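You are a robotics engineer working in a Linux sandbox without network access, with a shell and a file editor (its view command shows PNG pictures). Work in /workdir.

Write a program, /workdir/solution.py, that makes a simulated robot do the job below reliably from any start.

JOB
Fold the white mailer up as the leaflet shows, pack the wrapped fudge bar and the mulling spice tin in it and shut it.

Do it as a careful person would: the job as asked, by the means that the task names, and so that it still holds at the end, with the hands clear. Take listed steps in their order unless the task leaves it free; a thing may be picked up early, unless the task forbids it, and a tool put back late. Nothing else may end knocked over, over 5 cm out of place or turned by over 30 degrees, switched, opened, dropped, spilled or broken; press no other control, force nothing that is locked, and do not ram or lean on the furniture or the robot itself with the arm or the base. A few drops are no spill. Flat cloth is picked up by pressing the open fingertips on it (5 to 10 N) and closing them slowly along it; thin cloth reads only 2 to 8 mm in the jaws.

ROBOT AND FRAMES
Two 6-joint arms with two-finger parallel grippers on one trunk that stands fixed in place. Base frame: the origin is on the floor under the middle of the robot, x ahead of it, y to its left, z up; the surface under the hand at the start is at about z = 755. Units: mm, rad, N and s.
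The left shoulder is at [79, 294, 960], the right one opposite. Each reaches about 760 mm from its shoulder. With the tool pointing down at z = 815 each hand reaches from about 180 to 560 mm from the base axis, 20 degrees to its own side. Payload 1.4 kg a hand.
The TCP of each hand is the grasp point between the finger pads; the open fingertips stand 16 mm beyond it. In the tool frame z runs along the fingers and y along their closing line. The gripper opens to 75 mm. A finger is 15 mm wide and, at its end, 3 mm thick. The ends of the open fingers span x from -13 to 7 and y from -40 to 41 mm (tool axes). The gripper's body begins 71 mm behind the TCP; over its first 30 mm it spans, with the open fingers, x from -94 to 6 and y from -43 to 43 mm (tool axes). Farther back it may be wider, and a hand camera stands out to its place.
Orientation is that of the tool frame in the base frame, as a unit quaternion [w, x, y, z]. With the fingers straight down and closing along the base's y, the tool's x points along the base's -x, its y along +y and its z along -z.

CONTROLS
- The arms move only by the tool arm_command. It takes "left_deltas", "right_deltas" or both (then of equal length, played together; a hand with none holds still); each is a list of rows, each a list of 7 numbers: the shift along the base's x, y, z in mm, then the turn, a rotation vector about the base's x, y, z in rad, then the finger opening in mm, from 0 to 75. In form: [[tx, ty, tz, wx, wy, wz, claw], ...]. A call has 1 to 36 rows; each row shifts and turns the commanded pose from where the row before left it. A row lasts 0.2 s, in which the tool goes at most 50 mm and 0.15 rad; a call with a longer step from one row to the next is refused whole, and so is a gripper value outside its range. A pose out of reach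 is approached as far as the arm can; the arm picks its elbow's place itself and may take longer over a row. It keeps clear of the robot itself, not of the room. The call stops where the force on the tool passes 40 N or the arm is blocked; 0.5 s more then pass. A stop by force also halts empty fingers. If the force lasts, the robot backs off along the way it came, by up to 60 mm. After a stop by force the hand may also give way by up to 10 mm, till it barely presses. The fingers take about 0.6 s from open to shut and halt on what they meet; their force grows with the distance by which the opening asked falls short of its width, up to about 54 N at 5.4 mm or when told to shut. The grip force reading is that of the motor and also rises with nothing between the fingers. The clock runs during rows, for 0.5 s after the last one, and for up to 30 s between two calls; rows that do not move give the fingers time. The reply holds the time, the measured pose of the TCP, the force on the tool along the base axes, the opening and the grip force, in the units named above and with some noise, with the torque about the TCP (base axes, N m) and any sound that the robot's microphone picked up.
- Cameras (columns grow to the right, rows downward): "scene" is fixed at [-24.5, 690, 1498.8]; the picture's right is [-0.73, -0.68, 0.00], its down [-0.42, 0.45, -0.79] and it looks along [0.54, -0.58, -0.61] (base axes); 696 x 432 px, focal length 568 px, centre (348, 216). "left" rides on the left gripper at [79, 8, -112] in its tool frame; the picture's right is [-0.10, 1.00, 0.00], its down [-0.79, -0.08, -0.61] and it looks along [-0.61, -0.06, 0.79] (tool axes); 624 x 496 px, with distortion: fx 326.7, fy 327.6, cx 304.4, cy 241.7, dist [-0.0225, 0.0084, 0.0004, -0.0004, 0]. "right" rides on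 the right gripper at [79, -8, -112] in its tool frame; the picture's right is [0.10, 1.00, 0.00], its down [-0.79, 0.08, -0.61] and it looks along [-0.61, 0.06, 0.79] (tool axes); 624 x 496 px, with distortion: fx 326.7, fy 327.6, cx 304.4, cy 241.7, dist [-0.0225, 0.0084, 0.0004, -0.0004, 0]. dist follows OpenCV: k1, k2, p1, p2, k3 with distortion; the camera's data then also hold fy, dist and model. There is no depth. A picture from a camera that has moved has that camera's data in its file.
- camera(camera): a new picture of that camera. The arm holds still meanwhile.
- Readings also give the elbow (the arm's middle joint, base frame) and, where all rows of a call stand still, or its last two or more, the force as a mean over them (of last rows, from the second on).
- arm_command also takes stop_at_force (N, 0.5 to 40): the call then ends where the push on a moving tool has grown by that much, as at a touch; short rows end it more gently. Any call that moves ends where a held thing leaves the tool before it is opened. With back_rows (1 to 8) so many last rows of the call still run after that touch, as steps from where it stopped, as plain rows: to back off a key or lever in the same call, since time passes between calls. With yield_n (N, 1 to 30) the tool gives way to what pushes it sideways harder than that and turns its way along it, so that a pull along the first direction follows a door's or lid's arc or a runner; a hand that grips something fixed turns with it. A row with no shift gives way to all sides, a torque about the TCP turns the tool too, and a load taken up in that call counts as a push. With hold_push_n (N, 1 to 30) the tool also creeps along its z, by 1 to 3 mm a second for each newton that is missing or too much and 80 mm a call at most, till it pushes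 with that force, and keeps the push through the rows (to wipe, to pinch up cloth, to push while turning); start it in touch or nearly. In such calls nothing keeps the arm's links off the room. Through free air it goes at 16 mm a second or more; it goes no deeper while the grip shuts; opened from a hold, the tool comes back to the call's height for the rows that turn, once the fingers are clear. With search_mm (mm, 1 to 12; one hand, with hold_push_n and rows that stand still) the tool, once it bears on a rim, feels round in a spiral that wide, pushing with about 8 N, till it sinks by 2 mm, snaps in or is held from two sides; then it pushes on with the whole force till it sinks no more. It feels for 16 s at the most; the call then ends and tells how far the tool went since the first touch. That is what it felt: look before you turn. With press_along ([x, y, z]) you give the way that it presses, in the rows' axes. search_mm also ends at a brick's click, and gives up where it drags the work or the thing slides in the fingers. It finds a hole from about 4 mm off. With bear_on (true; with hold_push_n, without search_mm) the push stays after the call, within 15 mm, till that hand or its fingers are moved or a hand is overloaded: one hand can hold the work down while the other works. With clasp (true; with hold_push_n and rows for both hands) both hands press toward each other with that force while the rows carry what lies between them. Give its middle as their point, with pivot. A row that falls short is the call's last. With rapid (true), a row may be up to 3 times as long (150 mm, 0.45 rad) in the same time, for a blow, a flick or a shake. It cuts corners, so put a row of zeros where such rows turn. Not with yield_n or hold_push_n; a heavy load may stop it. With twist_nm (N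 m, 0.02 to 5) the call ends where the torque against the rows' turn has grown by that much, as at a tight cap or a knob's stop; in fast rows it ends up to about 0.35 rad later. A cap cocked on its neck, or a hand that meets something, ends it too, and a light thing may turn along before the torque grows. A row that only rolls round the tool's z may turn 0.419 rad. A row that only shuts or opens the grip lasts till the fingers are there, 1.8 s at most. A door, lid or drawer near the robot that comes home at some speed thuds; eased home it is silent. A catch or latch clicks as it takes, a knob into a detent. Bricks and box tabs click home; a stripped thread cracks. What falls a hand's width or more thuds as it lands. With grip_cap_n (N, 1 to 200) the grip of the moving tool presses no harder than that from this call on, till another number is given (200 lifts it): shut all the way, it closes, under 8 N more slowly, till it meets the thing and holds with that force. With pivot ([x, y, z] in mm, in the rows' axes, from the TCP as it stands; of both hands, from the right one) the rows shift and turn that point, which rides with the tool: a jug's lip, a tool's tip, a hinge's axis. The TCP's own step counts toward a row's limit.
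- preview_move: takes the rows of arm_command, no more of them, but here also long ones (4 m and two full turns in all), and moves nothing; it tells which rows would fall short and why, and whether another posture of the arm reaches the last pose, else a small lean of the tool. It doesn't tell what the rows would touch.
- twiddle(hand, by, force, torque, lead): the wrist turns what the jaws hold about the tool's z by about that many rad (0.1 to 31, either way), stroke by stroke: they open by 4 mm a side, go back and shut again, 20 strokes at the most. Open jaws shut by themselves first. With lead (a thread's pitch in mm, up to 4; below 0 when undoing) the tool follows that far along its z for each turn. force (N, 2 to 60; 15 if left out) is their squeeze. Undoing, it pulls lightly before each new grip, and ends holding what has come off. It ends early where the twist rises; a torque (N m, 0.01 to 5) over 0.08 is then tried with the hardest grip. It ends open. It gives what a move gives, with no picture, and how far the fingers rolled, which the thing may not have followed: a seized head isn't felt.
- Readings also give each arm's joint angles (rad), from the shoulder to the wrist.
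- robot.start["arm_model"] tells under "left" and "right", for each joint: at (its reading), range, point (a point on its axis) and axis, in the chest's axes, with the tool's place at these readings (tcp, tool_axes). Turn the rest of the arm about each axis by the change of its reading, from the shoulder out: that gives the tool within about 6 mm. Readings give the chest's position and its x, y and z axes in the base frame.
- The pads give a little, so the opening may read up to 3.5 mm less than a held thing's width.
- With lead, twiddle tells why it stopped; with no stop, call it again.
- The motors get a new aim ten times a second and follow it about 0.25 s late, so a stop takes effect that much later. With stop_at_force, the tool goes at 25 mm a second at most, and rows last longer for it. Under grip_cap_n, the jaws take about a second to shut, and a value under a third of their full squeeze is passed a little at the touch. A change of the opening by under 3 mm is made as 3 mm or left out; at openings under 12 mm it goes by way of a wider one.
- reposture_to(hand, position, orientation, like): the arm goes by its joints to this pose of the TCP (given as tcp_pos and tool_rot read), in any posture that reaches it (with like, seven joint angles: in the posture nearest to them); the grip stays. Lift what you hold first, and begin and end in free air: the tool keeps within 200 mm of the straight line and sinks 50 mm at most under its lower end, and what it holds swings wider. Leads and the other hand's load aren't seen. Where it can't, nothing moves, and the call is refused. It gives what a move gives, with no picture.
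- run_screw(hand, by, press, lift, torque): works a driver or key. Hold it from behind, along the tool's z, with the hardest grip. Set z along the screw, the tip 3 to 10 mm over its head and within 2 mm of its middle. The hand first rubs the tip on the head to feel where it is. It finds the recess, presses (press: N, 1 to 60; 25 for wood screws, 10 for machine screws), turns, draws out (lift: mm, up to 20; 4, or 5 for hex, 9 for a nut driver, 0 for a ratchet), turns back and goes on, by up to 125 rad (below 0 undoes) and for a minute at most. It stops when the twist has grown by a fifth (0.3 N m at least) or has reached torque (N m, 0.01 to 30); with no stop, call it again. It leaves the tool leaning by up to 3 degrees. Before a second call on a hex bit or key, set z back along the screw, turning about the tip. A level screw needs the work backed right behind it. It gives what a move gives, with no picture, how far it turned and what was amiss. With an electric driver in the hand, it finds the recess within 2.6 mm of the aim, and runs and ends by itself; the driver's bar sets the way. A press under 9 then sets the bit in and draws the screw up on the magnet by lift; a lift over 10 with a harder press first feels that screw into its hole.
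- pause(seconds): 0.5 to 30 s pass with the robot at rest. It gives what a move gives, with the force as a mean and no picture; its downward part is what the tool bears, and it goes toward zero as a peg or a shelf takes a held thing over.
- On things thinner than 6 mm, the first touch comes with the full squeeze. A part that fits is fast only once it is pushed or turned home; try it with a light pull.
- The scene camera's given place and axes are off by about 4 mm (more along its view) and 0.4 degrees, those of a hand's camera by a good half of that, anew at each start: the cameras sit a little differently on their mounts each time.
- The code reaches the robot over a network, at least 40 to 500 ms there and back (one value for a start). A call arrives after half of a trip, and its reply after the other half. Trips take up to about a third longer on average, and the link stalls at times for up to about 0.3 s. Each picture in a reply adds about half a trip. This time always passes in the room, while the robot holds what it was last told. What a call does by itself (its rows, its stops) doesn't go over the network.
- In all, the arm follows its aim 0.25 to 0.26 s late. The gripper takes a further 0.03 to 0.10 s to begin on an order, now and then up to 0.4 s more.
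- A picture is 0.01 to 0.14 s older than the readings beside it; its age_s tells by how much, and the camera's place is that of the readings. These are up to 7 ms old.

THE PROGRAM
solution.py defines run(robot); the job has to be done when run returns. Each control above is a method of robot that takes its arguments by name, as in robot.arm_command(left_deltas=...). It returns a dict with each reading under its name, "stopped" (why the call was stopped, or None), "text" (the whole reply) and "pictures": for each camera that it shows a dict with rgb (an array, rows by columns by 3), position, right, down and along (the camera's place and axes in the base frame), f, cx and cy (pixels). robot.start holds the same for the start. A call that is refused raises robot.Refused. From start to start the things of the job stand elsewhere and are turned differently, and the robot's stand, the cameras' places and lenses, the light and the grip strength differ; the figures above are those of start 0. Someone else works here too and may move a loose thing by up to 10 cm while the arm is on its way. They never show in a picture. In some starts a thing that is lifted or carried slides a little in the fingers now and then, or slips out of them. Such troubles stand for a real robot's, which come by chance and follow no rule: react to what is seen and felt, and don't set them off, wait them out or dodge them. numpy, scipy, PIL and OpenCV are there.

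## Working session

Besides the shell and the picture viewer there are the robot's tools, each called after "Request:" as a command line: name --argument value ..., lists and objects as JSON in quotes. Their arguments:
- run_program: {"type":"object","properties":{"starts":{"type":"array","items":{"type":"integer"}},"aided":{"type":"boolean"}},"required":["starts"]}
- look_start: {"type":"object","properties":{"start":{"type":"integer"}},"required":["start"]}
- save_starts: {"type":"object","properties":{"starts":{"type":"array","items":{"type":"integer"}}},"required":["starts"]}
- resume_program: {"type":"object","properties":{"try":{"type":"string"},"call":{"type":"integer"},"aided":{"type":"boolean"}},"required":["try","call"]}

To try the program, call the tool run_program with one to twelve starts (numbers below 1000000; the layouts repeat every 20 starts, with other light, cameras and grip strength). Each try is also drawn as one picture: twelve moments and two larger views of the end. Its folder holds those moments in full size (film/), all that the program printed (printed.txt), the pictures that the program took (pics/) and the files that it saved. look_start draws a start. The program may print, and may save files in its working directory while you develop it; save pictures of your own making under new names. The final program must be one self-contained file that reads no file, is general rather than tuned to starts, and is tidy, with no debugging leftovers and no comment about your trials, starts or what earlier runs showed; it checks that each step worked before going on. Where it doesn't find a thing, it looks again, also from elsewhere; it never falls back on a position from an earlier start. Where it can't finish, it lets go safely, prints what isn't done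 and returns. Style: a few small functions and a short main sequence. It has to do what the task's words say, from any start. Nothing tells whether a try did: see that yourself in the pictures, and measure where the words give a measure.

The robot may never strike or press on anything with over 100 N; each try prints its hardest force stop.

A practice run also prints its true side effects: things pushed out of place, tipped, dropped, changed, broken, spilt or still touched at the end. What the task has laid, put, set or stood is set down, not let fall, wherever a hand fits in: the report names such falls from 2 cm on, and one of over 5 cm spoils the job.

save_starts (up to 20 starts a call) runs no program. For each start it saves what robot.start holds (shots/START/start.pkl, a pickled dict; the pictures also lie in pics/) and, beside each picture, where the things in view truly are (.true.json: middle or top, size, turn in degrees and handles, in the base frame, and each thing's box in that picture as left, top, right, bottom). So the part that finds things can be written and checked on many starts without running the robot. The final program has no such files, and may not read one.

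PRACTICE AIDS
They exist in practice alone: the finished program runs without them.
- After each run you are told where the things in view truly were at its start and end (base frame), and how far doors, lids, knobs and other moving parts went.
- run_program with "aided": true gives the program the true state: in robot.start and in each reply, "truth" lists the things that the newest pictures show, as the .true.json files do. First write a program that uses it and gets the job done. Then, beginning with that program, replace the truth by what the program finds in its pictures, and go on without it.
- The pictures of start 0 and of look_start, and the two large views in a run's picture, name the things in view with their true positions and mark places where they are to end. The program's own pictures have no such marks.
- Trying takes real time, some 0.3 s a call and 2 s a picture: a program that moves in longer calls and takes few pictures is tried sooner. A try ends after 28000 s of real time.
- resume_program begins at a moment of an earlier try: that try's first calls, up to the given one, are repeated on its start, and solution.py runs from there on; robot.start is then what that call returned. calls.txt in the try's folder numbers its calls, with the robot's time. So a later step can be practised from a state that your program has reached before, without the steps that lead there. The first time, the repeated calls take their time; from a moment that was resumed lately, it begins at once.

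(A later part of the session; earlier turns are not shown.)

```bash
cd /workdir && wc -l src/*.py && cat src/a_base.py
```

```text
  580 src/a_base.py
  214 src/b_bench.py
  620 src/c_steps.py
 1414 total
"""Fold the white mailer, pack the fudge bar and the spice tin in it and shut it.

Lengths are in mm, angles in degrees and forces in N. A hand's pose is that of its fingertips in the mailer's frame:
the origin is on the table under the middle of the mailer's floor, x points toward its lid and y to the left.
A hand, or a side of the mailer, is named by the sign s of its y.
"""
import copy
import re
from contextlib import contextmanager, suppress
from functools import partial
from typing import NamedTuple

import cv2
import numpy as np
from scipy.optimize import least_squares
from scipy.spatial.transform import Rotation

LEFT, RIGHT = 1, -1
SIDES = {LEFT: 'left', RIGHT: 'right'}
TABLE = 755.0


class Stuck(Exception):
    """A step did not work."""


def require(condition, trouble):
    if not condition:
        raise Stuck(trouble)


# ---------------------------------------------------------------- geometry

def vec(*a):
    return np.array(a, float)


def unit(v):
    return v / (np.linalg.norm(v, axis=-1, keepdims=True) + 1e-12)


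def turn(v):
    return cv2.Rodrigues(np.radians(np.asarray(v, float)))[0]


def turn_of(R):
    return np.degrees(Rotation.from_matrix(R[:3, :3]).as_rotvec())


def rx(angle):
    return turn((angle, 0, 0))


def ry(angle):
    return turn((0, angle, 0))


def rz(angle):
    return turn((0, 0, angle))


def rigid(R=np.eye(3), p=(0, 0, 0)):
    T = np.eye(4)
    T[:3, :3], T[:3, 3] = R, p
    return T


def about(point, R):
    return rigid(R, point - R @ point)


def shift(x=0, y=0, z=0):
    return rigid(p=(x, y, z))


def apply(T, P):
    return np.asarray(P, float) @ T[:3, :3].T + T[:3, 3]


def inv(T):
    return rigid(T[:3, :3].T, -T[:3, :3].T @ T[:3, 3])


def blend(A, B, f):
    return rigid(turn(f * turn_of(B @ inv(A))) @ A[:3, :3], A[:3, 3] + f * (B - A)[:3, 3])


def distance(A, B):
    return np.linalg.norm((A - B)[:3, 3])


def yaw_of(T):
    return np.degrees(np.arctan2(T[1, 0], T[0, 0]))


def inside(outline, P):
    a = np.array(outline, float)
    b = np.roll(a, -1, 0)
    x, y = P[..., :1], P[..., 1:2]
    cut = a[:, 0] + (y - a[:, 1]) * (b[:, 0] - a[:, 0]) / (b[:, 1] - a[:, 1] + 1e-12)
    return (((a[:, 1] > y) != (b[:, 1] > y)) & (x < cut)).sum(-1) % 2 == 1


def hand(s, p, yaw=0, pitch=0, roll=0):
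    """A pose of the left hand, or its mirror image for the right. Unturned, the fingers point down and the camera
    looks ahead; pitch lifts the fingers that way, roll swings them to the left and yaw turns all about the vertical."""
    return rigid(rz(s * yaw) @ rx(s * roll) @ ry(180 - pitch), (p[0], s * p[1], p[2]))


def withdrawn(pose, by):
    return pose @ shift(z=-by)


def down(force):
    return vec(0, 0, -force)


# ---------------------------------------------------------------- the arms

JOINTS = [0, 1, 3, 4, 5, 6]
JOINT_STIFFNESS = vec(80, 80, 80, 10, 10, 10) * 1000
JOINT_FRICTION = np.radians([0.2, 0.56, 0.45, 0.33, 0.33, 0.27])
JOINT_ERROR = np.radians([0.7, 0.7, 0.7, 2.5, 2.5, 2.5])
TIP = shift(6, 0, 15)
CAMERA_MOUNT = {LEFT: rigid(turn((-28.45, -31.35, 91.77)), (79.5, 7.9, -112.2)),
                RIGHT: rigid(turn((-30.58, -27.70, 81.11)), (79.3, -7.6, -111.5))}
FINGER_OUTLINE = vec((8.3, 15.2, -35.8), (8.1, 6.3, -13.9), (8.0, 1.4, 15.0), (8.5, 0, 15.3), (-4.9, 0, 12.3),
                     (-26.3, 0, -12))
FINGER_PARTS = [vec((8.5, 0, 15.3), (8, 1.4, 15), (-5, 0, 12.3), (8, 6.3, -14), (8, 0, -14), (-28, 0, -14),
                    (-28, 5, -14)),
                vec((8, 6.3, -14), (8, 0, -14), (-28, 0, -14), (8, 26, -64), (8, 0, -64), (-75, 0, -64),
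                    (-75, 26, -64))]
GRASP = hand(LEFT, (-2, 0, 1), 0, 30)
LOAD = apply(TIP @ inv(GRASP), [(x, y, z) for x in (-48, 48) for y in (-25, 25) for z in (-2, 20)])
HAND_BODY = vec(*[(x, y, z) for x in (-94, 10) for y in (-48, 48) for z in (-60, -125)])


class Arm:
    """One arm: its kinematics, the errors of its readings and the pose that it was last told."""

    def __init__(self, s, start):
        self.name = SIDES[s]
        model, chest = start['arm_model'][self.name], vec(*start['chest position'])
        self.home = np.array(model['at'])[JOINTS]
        self.limits = np.array(model['range'])[JOINTS]
        self.points = np.array(model['point'])[JOINTS] + chest
        self.axes = unit(np.array(model['axis'])[JOINTS])
        self.rest = rigid(Rotation.from_matrix(np.array(model['tool_axes']).T).as_matrix(), model['tcp'] + chest)
        self.offsets, self.bias = np.zeros(6), np.zeros(3)
        self.mount, self.lag = CAMERA_MOUNT[s], np.zeros(6)
        self.read(start)
        self.grip = self.width
        self.restart()
        self.stopped = False

    def read(self, reply):
        w, *xyz = reply[self.name + '_tool_rot']
        self.reading = rigid(Rotation.from_quat([*xyz, w]).as_matrix(), reply[self.name + '_tcp_pos'])
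        self.q = self.solve(self.reading, np.array(reply[self.name + '_joint angles'])[JOINTS])
        self.width = reply[self.name + '_width']

    def restart(self):
        """After a stop, the robot takes the measured pose as its command."""
        self.told, self.push, self.stopped = self.reading, np.zeros((2, 3)), True
        self.wanted, self.loaded, self.way = self.q, self.q, np.zeros(6)

    def chain(self, q):
        T, points, axes = np.eye(4), [], []
        for point, axis, angle in zip(self.points, self.axes, np.degrees(q - self.home)):
            points.append(apply(T, point))
            axes.append(T[:3, :3] @ axis)
            T = T @ about(point, turn(axis * angle))
        return T @ self.rest, np.array(points), np.array(axes)

    def solve(self, goal, q):
        for _ in range(40):
            T, points, axes = self.chain(q)
            miss = np.r_[(goal - T)[:3, 3], 200 * np.radians(turn_of(goal @ inv(T)))]
            if np.abs(miss).max() < 0.03:
                return q
            J = np.vstack([np.cross(axes, T[:3, 3] - points).T, 200 * axes.T])
            step = np.linalg.solve(J.T @ J + 30 * np.eye(6), J.T @ miss)
            q = np.clip(q + step * min(1, 0.3 / np.abs(step).max()), *(self.limits + [-0.3, 0.3]).T)
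        raise Stuck(f'the {self.name} hand cannot reach {goal[:3, 3].round()}')

    def tool(self, q):
        """Where the tool truly is at these joint readings."""
        return shift(*self.bias) @ self.chain(q + self.offsets)[0]

    def joints_for(self, tips, q):
        return self.solve(shift(*-self.bias) @ tips @ inv(TIP), q + self.offsets) - self.offsets

    def row(self, tips, push, grip):
        """The next row. It leads the soft joints by their friction and by as much as the push bends them."""
        self.wanted, self.push, self.grip = self.joints_for(tips, self.wanted), push, grip
        T, points, axes = self.chain(self.wanted)
        torques = np.cross(axes, (T @ TIP)[:3, 3] - points) @ push[0] + axes @ push[1]
        loaded = self.wanted + torques / JOINT_STIFFNESS
        travel, self.loaded = loaded - self.loaded, loaded
        self.way = np.where(np.abs(travel) > 4e-4, np.sign(travel), self.way)
        self.lag = self.lag * np.exp(-np.abs(travel) / 0.5)
        T = self.chain(np.clip(loaded + self.way * JOINT_FRICTION + self.lag, *(self.limits + [0.02, -0.02]).T))[0]
        step, spin = (T - self.told)[:3, 3], turn_of(T @ inv(self.told))
        step, spin = step / max(1, np.linalg.norm(step) / 49), spin / max(1, np.linalg.norm(spin) / 8.5)
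        self.told = rigid(turn(spin) @ self.told[:3, :3], self.told[:3, 3] + step)
        return [*step.tolist(), *np.radians(spin).tolist(), float(grip)]

    def learn_lag(self):
        """Put what is missing in free air down to the joints, or after a stop to the command that the robot took."""
        if self.stopped:
            wanted, self.stopped = self.chain(self.wanted)[0], False
            self.told = rigid((self.reading @ inv(wanted) @ self.told)[:3, :3],
                              (self.told + self.reading - wanted)[:3, 3])
        else:
            miss = self.wanted - self.q
            way = np.where(np.abs(miss) > 1e-3, np.sign(miss), self.way)
            self.lag, self.way = np.clip(self.lag + np.where(way == self.way, 0.8, 0.4) * miss, -0.015, 0.015), way

    def hand_parts(self):
        fingers = [part * (1, s, 1) + (0, s * self.width / 2, 0) for s in SIDES for part in FINGER_PARTS]
        load = [LOAD] if self.grip == 0 and self.width > 30 else []
        return [apply(self.tool(self.q), part) for part in fingers + [HAND_BODY] + load]


# ---------------------------------------------------------------- pictures

IMAGE_WEIGHT = 0.3


class View:
    """One picture, with its lens and the pose of its camera. Its methods take points in the camera's frame.

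    An edge is a point on a border, with two neighbours: one outward, where it is mostly darker, and one along it."""

    def __init__(self, picture):
        self.rgb = picture['rgb']
        axes = np.column_stack([picture['right'], picture['down'], picture['along']])
        self.pose = rigid(Rotation.from_matrix(axes).as_matrix(), picture['position'])
        self.focal = vec(picture['f'], picture.get('fy', picture['f']))
        self.centre = vec(picture['cx'], picture['cy'])
        self.dist = picture.get('dist', (0, 0))
        self.smooth = cv2.GaussianBlur(self.rgb.astype('f4'), (0, 0), 0.6)
        self.hidden = np.ones(self.rgb.shape[:2], 'u1')
        self.hidden[2:-2, 2:-2] = 0

    def project(self, P):
        xy = P[..., :2] / np.maximum(P[..., 2:], 5)
        r = np.minimum((xy ** 2).sum(-1, keepdims=True), 2)
        return self.centre + self.focal * xy * (1 + r * (self.dist[0] + r * self.dist[1]))

    def hide(self, P, margin):
        if P[:, 2].max() > 5:
            hull = cv2.convexHull(np.clip(self.project(P), -5000, 5000).astype('i4'))
            cv2.fillConvexPoly(self.hidden, hull, 1)
            cv2.polylines(self.hidden, [hull], True, 1, 2 * margin)

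    def trace(self, edges):
        """The pixels of edges, and their normals toward the dark side."""
        uv, outward, onward = self.project(edges).transpose(1, 0, 2)
        normal = unit(onward - uv)[:, ::-1] * (1, -1)
        return uv, normal * np.sign(np.sum(normal * (outward - uv), 1, keepdims=True))

    def steps(self, edges, reach, rising):
        """Across each edge, the five clearest steps in colour within reach: their offsets in pixels and their weights,
        in which a step to a brighter colour counts by the factor rising. Also tells which edges are in view."""
        uv, normal = self.trace(edges)
        out = np.arange(-reach - 1, reach + 1.1, 0.5)
        at = (uv[:, None] + normal[:, None] * out[:, None]).astype('f4')
        along = np.float32(normal[:, None, ::-1] * (1, -1))
        line = np.mean([cv2.remap(self.smooth, at + d * along, None, cv2.INTER_LINEAR) for d in (-1.5, 0, 1.5)], 0)
        free = cv2.remap(self.hidden, at, None, cv2.INTER_NEAREST, borderValue=1) == 0
        free &= edges[:, :1, 2] > 25
        drop = line[:, :-2] - line[:, 2:]
        size = np.sqrt(np.mean(drop ** 2, -1))
        before, height, after = size[:, :-2], size[:, 1:-1], size[:, 2:]
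        weight = (height >= before) * (height > after) * free[:, 2:-2] * np.maximum(height - 2, 0) / (height + 4)
        weight *= np.where(drop[:, 1:-1, 2] > 0, 1, rising)
        offset = out[2:-2] + 0.25 * (before - after) / np.minimum(before - 2 * height + after, -1e-6)
        best = np.argsort(-weight, 1)[:, :5]
        return np.take_along_axis(offset, best, 1), np.take_along_axis(weight, best, 1), free[:, len(out) // 2]

    def step_maps(self, reach):
        """For eight directions: how much each pixel speaks for a step within reach of it."""
        level = np.log(self.smooth.min(-1) + 20)
        slope = (cv2.Sobel(level, -1, 1, 0) + 1j * cv2.Sobel(level, -1, 0, 1)) / 8
        disc = cv2.getStructuringElement(cv2.MORPH_ELLIPSE, (2 * reach + 1,) * 2)
        maps = []
        for k in range(8):
            fall = -slope * np.exp(-1j * k * np.pi / 4)
            clear = np.clip((fall.real - 0.7 * np.abs(fall.imag) - 0.015) / 0.05, 0, 1) * (self.hidden == 0)
            near = cv2.dilate(clear, disc)
            maps.append((near - 0.25 - 0.5 * cv2.blur(near, (61, 61))) * (self.hidden == 0))
        return np.array(maps)

    def support(self, maps, edges, shifts=np.zeros((1, 3))):
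        """How much the picture speaks for the edges at each of the shifts."""
        direction = np.rint(np.arctan2(*self.trace(edges)[1].T[::-1]) * 4 / np.pi).astype(int) % 8
        uv = np.clip(self.project(edges[:, 0] + shifts[:, None]) + 0.5, 0, np.array(maps.shape[:0:-1]) - 1).astype(int)
        return maps[direction, uv[..., 1], uv[..., 0]].sum(1)

    def fit(self, shape, spread, reaches, rising=0):
        """Fit a shape's parameters, which lie within about spread of zero, to the steps in the picture.

        shape(x) picks the edges that show at x and gives the function that places them. For each reach, many
        scattered trials are drawn toward the steps near them, and the one that explains most of them is kept."""
        x, random = np.zeros(len(spread)), np.random.default_rng(0)
        for reach in reaches:
            place = shape(x)
            uv, normal = self.trace(place(x))
            offset, weight, _ = self.steps(place(x), reach, rising)
            J = np.column_stack([np.sum((self.project(place(x + d)[:, 0]) - uv) * normal, 1) / 0.01
                                 for d in 0.01 * np.eye(len(x))])
            trials = random.normal(size=(40, len(x))) * spread
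            trials *= np.linspace(0, 0.6 * reach, 40)[:, None] / (np.abs(trials @ J.T).mean(1, keepdims=True) + reach / 4)
            for width in np.geomspace(max(1, reach / 3), 0.8, 10):
                miss = offset - (trials @ J.T)[..., None]
                near = 1 / (1 + (miss / width) ** 2)
                pull = IMAGE_WEIGHT * weight * near ** 2 / width ** 2
                score = IMAGE_WEIGHT * np.max(weight * near, 2).sum(1) - np.sum(((x + trials) / spread) ** 2, 1)
                trials += np.linalg.solve(J.T @ (pull.sum(2)[..., None] * J) + np.diag(spread ** -2),
                                          (np.sum(pull * miss, 2) @ J - (x + trials) / spread ** 2)[..., None])[..., 0]
            x = x + trials[score.argmax()]
        return x

    def agreement(self, edges, rising=0):
        """The share of the edges in view that the picture bears out, counting at least 70 as in view."""
        offset, weight, in_view = self.steps(edges, 2, rising)
        return np.sum(np.any((np.abs(offset) < 1.3) & (weight > 0.15), 1)) / max(70, in_view.sum())


def edges_along(points, spacing, outward):
    """Edges at even spacing on a polyline; outward(point, direction) points to their dark side."""
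    edges = []
    for a, b in zip(points[:-1], points[1:]):
        n, onward = max(1, int(np.linalg.norm(b - a) / spacing)), unit(b - a)
        for p in a + np.outer((np.arange(n) + 0.5) / n, b - a):
            edges.append((p, p + 0.1 * unit(outward(p, onward)), p + 0.1 * onward))
    return np.array(edges)


def edges_around(outline, spacing, sense=1):
    """Edges on a level outline that is bright inside (sense 1) or dark inside (sense -1)."""
    sense *= np.sign(cv2.contourArea(np.float32(outline), True))
    return edges_along(np.c_[outline, np.zeros(len(outline))], spacing, lambda p, t: np.cross(t, (0, 0, sense)))


def nudged(pose, x, pivot):
    return shift(*x[:3]) @ about(pivot, turn(x[3:6])) @ pose


def fit_mount(view, arm):
    """Where a hand's camera sits, from the outline of its dark fingers."""
    eye = arm.mount[:3, 3]
    edges = np.vstack([edges_along(FINGER_OUTLINE * (1, s, 1) + (0, s * arm.width / 2, 0), 1.5,
                                   lambda p, t: s * np.cross(t, p - eye)) for s in SIDES])
    view = copy.copy(view)
    view.hidden = 0 * view.hidden
    x = view.fit(lambda _: lambda x: apply(inv(shift(*x) @ arm.mount), edges), vec(4, 4, 4), (14, 8, 4, 2.5))
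    return shift(*x) @ arm.mount


# ---------------------------------------------------------------- the mailer

CARD = 3.0


def part(s, name):
    return f'{SIDES[s]} {name}'


def mailer_panels():
    """name: (parent, point on its crease, axis of its fold, outline), as the blank lies flat."""
    def mirrored(*half):
        return list(half) + [(x, -y) for x, y in half[::-1]]
    front = mirrored((-54, 86.5), (-116, 86.5), (-116, 10.5), (-108.5, 7.5), (-105.5, 0.1))
    flap = mirrored((220, 74), (257, 74), (265, 72.5), (271, 68), (275.5, 62), (277, 54))
    ear = [(57.3, 87), (57.3, 133), (60.5, 137), (98, 137), (113, 112), (114, 87)]
    wing = [(118, 79), (121, 92), (127, 101), (137, 111), (150, 122), (162, 131), (196, 131), (215, 79)]
    panels = {'floor': (None, (0, 0), (1, 0, 0), mirrored((-54, 88), (54, 88))),
              'front': ('floor', (-54, 0), (0, 1, 0), front),
              'back': ('floor', (54, 0), (0, -1, 0), mirrored((54, 86.5), (115, 86.5))),
              'lid': ('back', (115, 0), (0, -1, 0), mirrored((115, 78), (220, 78))),
              'flap': ('lid', (220, 0), (0, -1, 0), flap)}
    for s in SIDES:
        for name, parent, crease, outline in (
                ('front ear', 'front', 85.3, [(-x, y) for x, y in ear]),
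                ('back ear', 'back', 85.3, ear),
                ('wing', 'lid', 77.3, wing),
                ('outer', 'floor', 88.3, [(56, 88), (56, 150), (-56, 150), (-56, 88)]),
                ('top', part(s, 'outer'), 149.4, [(52, 150), (52, 156), (-52, 156), (-52, 150)]),
                ('inner', part(s, 'top'), 155.6, [(52, 156), (49.5, 218), (-49.5, 218), (-52, 156)])):
            panels[part(s, name)] = (parent, (0, s * crease), (s, 0, 0), [(x, s * y) for x, y in outline])
    return panels


PANELS = mailer_panels()
SLOTS = [[(x, y), (x, y + 4.5), (x + 22.3, y + 4.5), (x + 22.3, y), (x, y)] for x in (17.8, -40.1) for y in (80.5, -85)]


def blank_edges():
    """The edges of all slots and panels on both faces of the flat blank. For each, the number of its panel and that
    of the panel which folds there: 0 for a cut edge."""
    found = [(edge, 0, 0) for slot in SLOTS for edge in edges_around(slot, 3, -1)]
    for k, (name, (parent, _, _, outline)) in enumerate(PANELS.items()):
        edges = edges_around(outline + outline[:1], 3)
        beyond = edges[:, 0] + 20 * (edges[:, 1] - edges[:, 0])
        crease = np.max([max(j, k) * inside(panel[3], beyond) for j, (other, panel) in enumerate(PANELS.items())
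                         if name == panel[0] or other == parent], 0)
        found += [(edge, k, j) for edge, j in zip(edges, crease)]
    return map(np.array, zip(*[(edge + (0, 0, z), k, j) for edge, k, j in found for z in (0, CARD)]))


EDGES, EDGE_PANEL, EDGE_CREASE = blank_edges()


def panel_poses(angles):
    """Each panel's map from the flat blank to the mailer's frame."""
    poses = {}
    for name, (parent, crease, axis, _) in PANELS.items():
        fold = about(vec(*crease, CARD / 2), turn(angles.get(name, 0) * vec(*axis)))
        poses[name] = poses.get(parent, np.eye(4)) @ fold
    return poses


def on_panel(name, point, angles):
    """Where a point of the flat blank lies once folded, and which way its panel goes on folding."""
    pose = panel_poses(angles)[name]
    return apply(pose, point), pose[:3, 2]


def folded(numbers, angles):
    stack = np.array(list(panel_poses(angles).values()))[EDGE_PANEL[numbers]]
    return EDGES[numbers] @ stack[:, :3, :3].transpose(0, 2, 1) + stack[:, None, :3, 3]


def in_sight(P, eye, angles, panel=-1):
    """Which of these points no panel but their own hides from an eye."""
    seen = np.ones(len(P), bool)
    for k, (name, pose) in enumerate(panel_poses(angles).items()):
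        a, b = (apply(inv(pose), p) for p in (eye, P))
        f = (a[2] - CARD * (a[2] > 0)) / (a[2] - b[:, 2] + 1e-9)
        seen &= ~((f > 0) & (f < 0.999) & (panel != k) & inside(PANELS[name][3], a + f[:, None] * (b - a)))
    return seen


def edges_in_sight(eye, angles):
    """The numbers of the edges that show to an eye: the borders of faces and of cut sides that are turned to it."""
    eyes = np.array([apply(inv(pose), eye) for pose in panel_poses(angles).values()])[EDGE_PANEL]
    face = (eyes[:, 2] > CARD / 2) == (EDGES[:, 0, 2] > 0)
    side = np.sum(unit(eyes - EDGES[:, 0]) * unit(EDGES[:, 1] - EDGES[:, 0]), 1) > 0.4
    bent = np.abs([angles.get(name, 0) for name in PANELS])[EDGE_CREASE] > 35
    shown = np.flatnonzero(np.where(EDGE_CREASE, face & bent, face | side))
    return shown[in_sight(folded(shown, angles)[:, 0], eye, angles, EDGE_PANEL[shown])]


def mailer_edges(camera, angles):
    """The edges that show to a camera: those that stand out against the room, and the others."""
    eye = camera[:3, 3]
    shown = edges_in_sight(eye, angles)
    edges = folded(shown, angles)
    P, outward, onward = edges.transpose(1, 0, 2)
    across = unit(np.cross(P - eye, onward - P))
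    beside = P + 2 * across * np.sign(np.sum(across * (outward - P), 1, keepdims=True))
    outline = in_sight(eye + 10 * (beside - eye), eye, angles, EDGE_PANEL[shown])
    return edges[outline], edges[~outline]


def search_place(view, camera, angles, span):
    """Slide and turn the mailer on the table by up to span: the best support, and the camera's pose in its frame."""
    edges, maps = mailer_edges(camera, angles)[0][::2], view.step_maps(5)
    steps = np.arange(-span, span + 1, 4)
    shifts = vec(*[(x, y, 0) for x in steps for y in steps])
    found = []
    for yaw in 2.5 * np.arange(-min(span // 8, 12), min(span // 8, 12) + 1):
        support = view.support(maps, apply(inv(camera) @ rigid(rz(yaw)), edges), shifts @ camera[:3, :3])
        support -= (np.linalg.norm(shifts, axis=1) + 2 * abs(yaw)) / span
        found.append((support.max(), inv(rigid(rz(yaw), shifts[support.argmax()])) @ camera))
    return max(found, key=lambda place: place[0])


def search_angles(view, camera, angles, loose):
    """Try each loose crease through its range (name: low, high) and keep the angle with the best support."""
    maps, angles = view.step_maps(3), dict(angles)
    either_way = np.maximum(maps, np.roll(maps, 4, 0)) - 0.1
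    for name in [name for name in PANELS if name in loose]:
        def support(angle):
            outline, inner = (apply(inv(camera), edges) for edges in mailer_edges(camera, {**angles, name: angle}))
            return view.support(maps, outline)[0] + view.support(either_way, inner)[0] - abs(angle - angles[name]) / 30
        angles[name] = max([angles[name], *np.arange(*loose[name], 3.0)], key=support)
    return angles


def fit_mailer(view, camera, angles, loose, doubt):
    """Refine the camera's pose in the mailer's frame and the loose creases; also gives the picture's agreement."""
    def state(x):
        moved = {name: angles[name] + d for name, d in zip(loose, x[6:])}
        return nudged(camera, x, apply(camera, (0, 0, 140))), {**angles, **moved}

    def shape(x):
        pose, now = state(x)
        shown = edges_in_sight(pose[:3, 3], now)

        def place(x):
            pose, now = state(x)
            return apply(inv(pose), folded(shown, now))
        return place
    spread = np.r_[doubt * vec(4, 4, 3, 1, 1, 2), [5.0] * len(loose)]
    camera, angles = state(view.fit(shape, spread, np.geomspace(10 * doubt, 3, 2 + doubt), 0.7))
    return camera, angles, view.agreement(apply(inv(camera), np.vstack(mailer_edges(camera, angles))), 0.7)


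def locate(view, mailer, angles, loose, doubt=1):
    """The camera's pose in the mailer's frame and the creases' angles. The search widens till the picture agrees."""
    guess, fits = inv(mailer) @ view.pose, []
    for span, enough in ((0, 0.82), (32, 0.65), (128, 0.52)):
        camera = search_place(view, guess, angles, span)[1] if span else guess
        fits.append(fit_mailer(view, camera, search_angles(view, camera, angles, loose), loose, doubt))
        *best, agreement = max(fits, key=lambda fit: fit[2])
        if agreement > enough:
            return best
    raise Stuck('the mailer is not in sight')


# ---------------------------------------------------------------- the things to pack

class Item(NamedTuple):
    """A flat thing with a white label on top; tint is the step in hues from the label to its rim."""
    name: str
    side: int
    size: tuple
    label: tuple
    tint: tuple


FUDGE = Item('fudge bar', LEFT, (92, 46, 18), (59.5, 36), (-0.19, 0.2, 0.32))
TIN = Item('spice tin', RIGHT, (81, 49, 18), (57.5, 34.5), (-0.3, -0.38, 0.24))


def hues(rgb):
    """Brightness, red against green and green against blue, such that a change of light adds the same to all pixels."""
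    return np.log(np.float32(rgb) + 6) @ np.float32([(0, 1, 0), (0.4, -1, 1), (0, 0, -1)])


def search_label(view, item, middle, span):
    """Where round middle the item lies level: how many sides of its label match (up to 4), and its pose."""
    cell, tint, colours = 1.5, vec(*item.tint), hues(view.rgb)
    steps = np.arange(-span, span + 1, cell)
    grid = np.stack(np.meshgrid(steps, steps, [item.size[2]], indexing='ij'), -1)[:, :, 0]
    found = []
    for yaw in range(0, 180, 5):
        frame = middle @ rigid(rz(yaw))
        top = cv2.remap(colours, view.project(apply(inv(view.pose) @ frame, grid)).astype('f4'), None, cv2.INTER_LINEAR)
        sides = 0
        for axis in (0, 1):
            band = cv2.blur(top, (int(0.8 * item.label[1 - axis] / cell) | 1, 1)[::1 - 2 * axis])
            half = round(item.label[axis] / 2 / cell)
            for way in (1, -1):
                rim, *label = (np.roll(band, -way * (half + d), axis) for d in (2, -1, -2, -3))
                step = rim - np.mean(label, 0)
                share = np.clip(step @ tint / (tint @ tint), 0.7, 1.2)[..., None]
                sides = sides + np.maximum(1 - np.linalg.norm(step / share - tint, axis=-1) / np.linalg.norm(tint), 0)
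        i, j = np.unravel_index(sides.argmax(), sides.shape)
        found.append((sides[i, j], frame @ shift(steps[i], steps[j])))
    return max(found, key=lambda place: place[0])


def spot(view, item, middle, span, spread=vec(3, 3, 8, 0.5, 0.5, 4)):
    """The item's pose, if its label shows within span of middle; spread tells how freely it may be fitted."""
    sides, pose = search_label(view, item, middle, span + 40)
    border, frame = (edges_around((np.array(item.label) / 2 - inset) * [(1, 1), (-1, 1), (-1, -1), (1, -1), (1, 1)], 2)
                     + (0, 0, item.size[2]) for inset in (0, 2.95))
    reach = max(3, 3 * view.focal[0] / distance(view.pose, pose))

    def moved(x):
        return pose @ nudged(np.eye(4), x, vec(0, 0, item.size[2]))

    def place(x):
        return apply(inv(view.pose) @ moved(x), np.vstack([border, frame]))
    x = view.fit(lambda _: place, spread, (2 * reach, reach, 3, 2))
    return moved(x) if sides > 1.5 and view.agreement(place(x)[:len(border)]) > 0.6 else None
```

```bash
cd /workdir && cat src/b_bench.py
```

```text
# ---------------------------------------------------------------- moving and looking

WORK_PLACE = shift(385, 0, TABLE)
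FREE_GRIP = 200


class At(NamedTuple):
    """A waypoint: the fingertips' pose, the force that they exert, their opening and the force's lever."""
    pose: np.ndarray
    force: tuple = (0, 0, 0)
    grip: float = None
    lever: tuple = (0, 0, 0)


class Bench:
    """Both arms, and what is known of the mailer: its place in the room and the angles of its creases."""

    def __init__(self, robot):
        self.robot = robot
        self.arms = {s: Arm(s, robot.start) for s in SIDES}
        self.mailer = WORK_PLACE
        self.angles = dict.fromkeys(PANELS, 0.0)
        self.last_seen = {}
        self.clicks = 0

    def tips(self, s):
        return inv(self.mailer) @ self.arms[s].tool(self.arms[s].q) @ TIP

    def aim(self, s):
        return inv(self.mailer) @ self.arms[s].tool(self.arms[s].wanted) @ TIP

    def trail(self, s):
        return (self.aim(s) - self.tips(s))[:3, 3]

    def go(self, s, *path, **options):
        self.move({s: path}, **options)

    def move(self, paths, step=30, **options):
        """Take the hands through their waypoints (or bare poses) together, by at most step in a row."""
        aims = {s: [(self.mailer @ self.aim(s), self.arms[s].push, self.arms[s].grip)] for s in paths}
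        for k in range(max(map(len, paths.values()))):
            legs = {s: (aims[s][-1], self.in_room(path[k], aims[s][-1][2]) if k < len(path) else aims[s][-1])
                    for s, path in paths.items()}
            n = max(row_count(*leg, step) for leg in legs.values())
            for s, ((A, a, _), (B, b, grip)) in legs.items():
                aims[s] += [(blend(A, B, f), a + f * (b - a), grip) for f in np.arange(1, n + 1) / n]
        self.play({s: rows[1:] for s, rows in aims.items()}, **options)

    def in_room(self, at, grip):
        at = at if isinstance(at, At) else At(at)
        push = vec(at.force, np.cross(at.lever, at.force)) @ self.mailer[:3, :3].T
        return self.mailer @ at.pose, push, grip if at.grip is None else at.grip

    def play(self, aims, **options):
        """Send the aims as rows. Card that gives way between the fingers stops both arms early: go on from there."""
        arms = {s: copy.copy(self.arms[s]) for s in aims}
        rows = {arm.name + '_deltas': [arm.row(*aim) for aim in aims[s][:36]] for s, arm in arms.items()}
        reply = self.robot.arm_command(**rows, **options)
        self.arms.update(arms)
        self.hear(reply)
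        stop, done = reply['stopped'], 36
        idle = {s: [(self.mailer @ self.aim(s), arm.push, arm.grip)] for s, arm in self.arms.items() if s not in aims}
        for s, arm in self.arms.items():
            if stop or s in aims and 'out of reach' in reply['text']:
                arm.restart()
        if stop:
            require('left the tool' in stop, stop)
            if idle:
                self.play(idle)
            done = min(int(re.search(r'row (\d+)', stop)[1]), max(map(len, aims.values())) - 1)
        rest = {s: rows[done:] for s, rows in aims.items()}
        if all(rest.values()):
            self.play(rest, **options)

    def hear(self, reply):
        for arm in self.arms.values():
            arm.read(reply)
        self.clicks += sum(sounds.count('click') for sounds in re.findall(r'heard: (.*)', reply['text']))

    def grip(self, s, width, cap=FREE_GRIP, rows=3):
        """Open or shut the fingers where they are."""
        self.play({s: [(self.mailer @ self.aim(s), self.arms[s].push, width)] * rows}, grip_cap_n=cap)

    def wait(self, seconds):
        self.hear(self.robot.pause(seconds=seconds))

    def settle(self, s):
        """In free air, make up for what is left of the joints' friction."""
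        for _ in range(2):
            if np.linalg.norm(self.trail(s)) > 1.2:
                self.arms[s].learn_lag()
                self.go(s, self.aim(s))

    def look(self, camera):
        """A picture from a hand's camera, or with camera None from the fixed one; the hands are masked in it."""
        name = SIDES.get(camera, 'scene')
        view = View(self.robot.camera(camera=name)['pictures'][name])
        if camera:
            arm = self.arms[camera]
            arm.q = arm.solve(view.pose @ inv(CAMERA_MOUNT[camera]), arm.q)
            view.pose = arm.tool(arm.q) @ arm.mount
        for s, arm in self.arms.items():
            for hull in arm.hand_parts():
                view.hide(apply(inv(view.pose), hull), 5 if s == camera else 8)
        return view

    def sight(self, s, loose):
        """Measure the mailer's place and its loose creases (name: low, high) with a hand's camera. Gives the picture."""
        view, arm = self.look(s), self.arms[s]
        camera, angles = locate(view, self.mailer, self.angles, loose)
        seen, tips = view.pose @ inv(camera), (self.mailer @ self.tips(s))[:3, 3]
        R = rz(yaw_of(seen))
        x, y, z = tips - R @ apply(inv(seen), tips)
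        self.mailer, self.angles, arm.bias = rigid(R, (x, y, TABLE)), angles, arm.bias + (0, 0, TABLE - z)
        view.pose = self.mailer @ camera
        return view

    def approach(self, s, at, loose={}):
        """Go to a waypoint and look from there, once more if the mailer turns out to lie elsewhere."""
        for _ in range(3):
            expected = self.mailer
            self.go(s, at)
            view = self.sight(s, loose)
            if distance(self.mailer, expected) < 15:
                return view
        raise Stuck('the mailer does not stay in place')


def row_count(start, end, step):
    (A, a, _), (B, b, _) = start, end
    needs = distance(A, B) / step, np.linalg.norm(turn_of(B @ inv(A))) / 6.3, np.linalg.norm(b[0] - a[0]) / 3
    return int(np.ceil(max(*needs, 0.5)))


def outlook(b, s):
    """A hand's place of rest: clear of the mailer however it is folded, and with all of it in view."""
    if b.angles[part(s, 'outer')] > 80:
        return At(hand(s, (-10, 150, 190), -90, 30), grip=0)
    return At(hand(s, (-10, 215, 205), -90, 17), grip=75)


def park(b, *hands):
    b.move({s: [outlook(b, s)] for s in hands}, step=45)


def survey(b, s, loose={}):
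    """Look at the mailer from the hand's place of rest, and if that fails from nearer the robot."""
    try:
        b.approach(s, outlook(b, s), loose)
    except Stuck:
        b.approach(s, At(hand(s, (-70, 140, 200), -65, 15), grip=75), loose)
        park(b, s)


def let_go(b):
    """Open both hands a little, draw them back the way they point and park them."""
    for s in sorted(SIDES, key=lambda s: b.arms[s].push[0, 2], reverse=True):
        with suppress(Stuck, b.robot.Refused):
            pose = b.tips(s)
            if pose[2, 3] < 170:
                b.go(s, *[At(pose, grip=min(75, b.arms[s].width + 12))] * 3, grip_cap_n=FREE_GRIP)
                b.go(s, withdrawn(pose, 70), step=10)
        with suppress(Stuck, b.robot.Refused):
            park(b, s)


# ---------------------------------------------------------------- finding the mailer

def calibrate(b, sightings):
    """Fit the arms' errors and the mailer's place to camera poses seen against the blank; gives the typical miss."""
    guess = b.mailer

    def misses(x):
        b.mailer, out = shift(*30 * x[18:20]) @ guess @ rigid(rz(30 * x[20])), [x]
        for arm, errors in zip(b.arms.values(), x[:18].reshape(2, 9)):
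            arm.offsets, arm.bias = errors[:6] * JOINT_ERROR, errors[6:] * 7
        for s, q, camera in sightings:
            told, seen = b.arms[s].tool(q) @ TIP, b.mailer @ camera @ inv(b.arms[s].mount) @ TIP
            out += [(seen - told)[:3, 3], turn_of(seen @ inv(told)) / 0.35]
        return np.concatenate(out)
    x = least_squares(misses, np.zeros(21), loss='soft_l1', f_scale=1.5).x
    return np.sqrt(np.mean(misses(x)[21:] ** 2))


def sight_blank(b, s, pose, first):
    """The joint readings at a pose over the flat blank, and the camera's true pose there."""
    b.go(s, At(pose, grip=75), step=45)
    b.settle(s)
    view, arm = b.look(s), b.arms[s]
    if first:
        arm.mount = fit_mount(view, arm)
    return s, arm.q, locate(view, b.mailer, b.angles, {}, doubt=3)[0]


def find_mailer(b):
    """Find the flat blank, and learn from views of it how far the arms' readings are off."""
    for camera in (None, LEFT, RIGHT):
        view = b.look(camera)
        support, pose = search_place(view, inv(WORK_PLACE) @ view.pose, b.angles, 200)
        if support > 60:
            break
    require(support > 60, 'the flat mailer is not in sight')
    b.mailer = view.pose @ inv(pose)
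    park(b, LEFT, RIGHT)
    sightings = []
    for s in SIDES:
        poses = (hand(s, (-50, 40, 95), -25, 12), hand(s, (40, 60, 50), -20, 10, -25), hand(s, (0, 110, 70), -80, 15),
                 hand(s, (-20, 150, 60), -90, 30))
        for pose in poses:
            sightings.append(sight_blank(b, s, pose, pose is poses[0]))
            require(calibrate(b, sightings) < 3, 'the views of the mailer do not agree')
        park(b, s)
```

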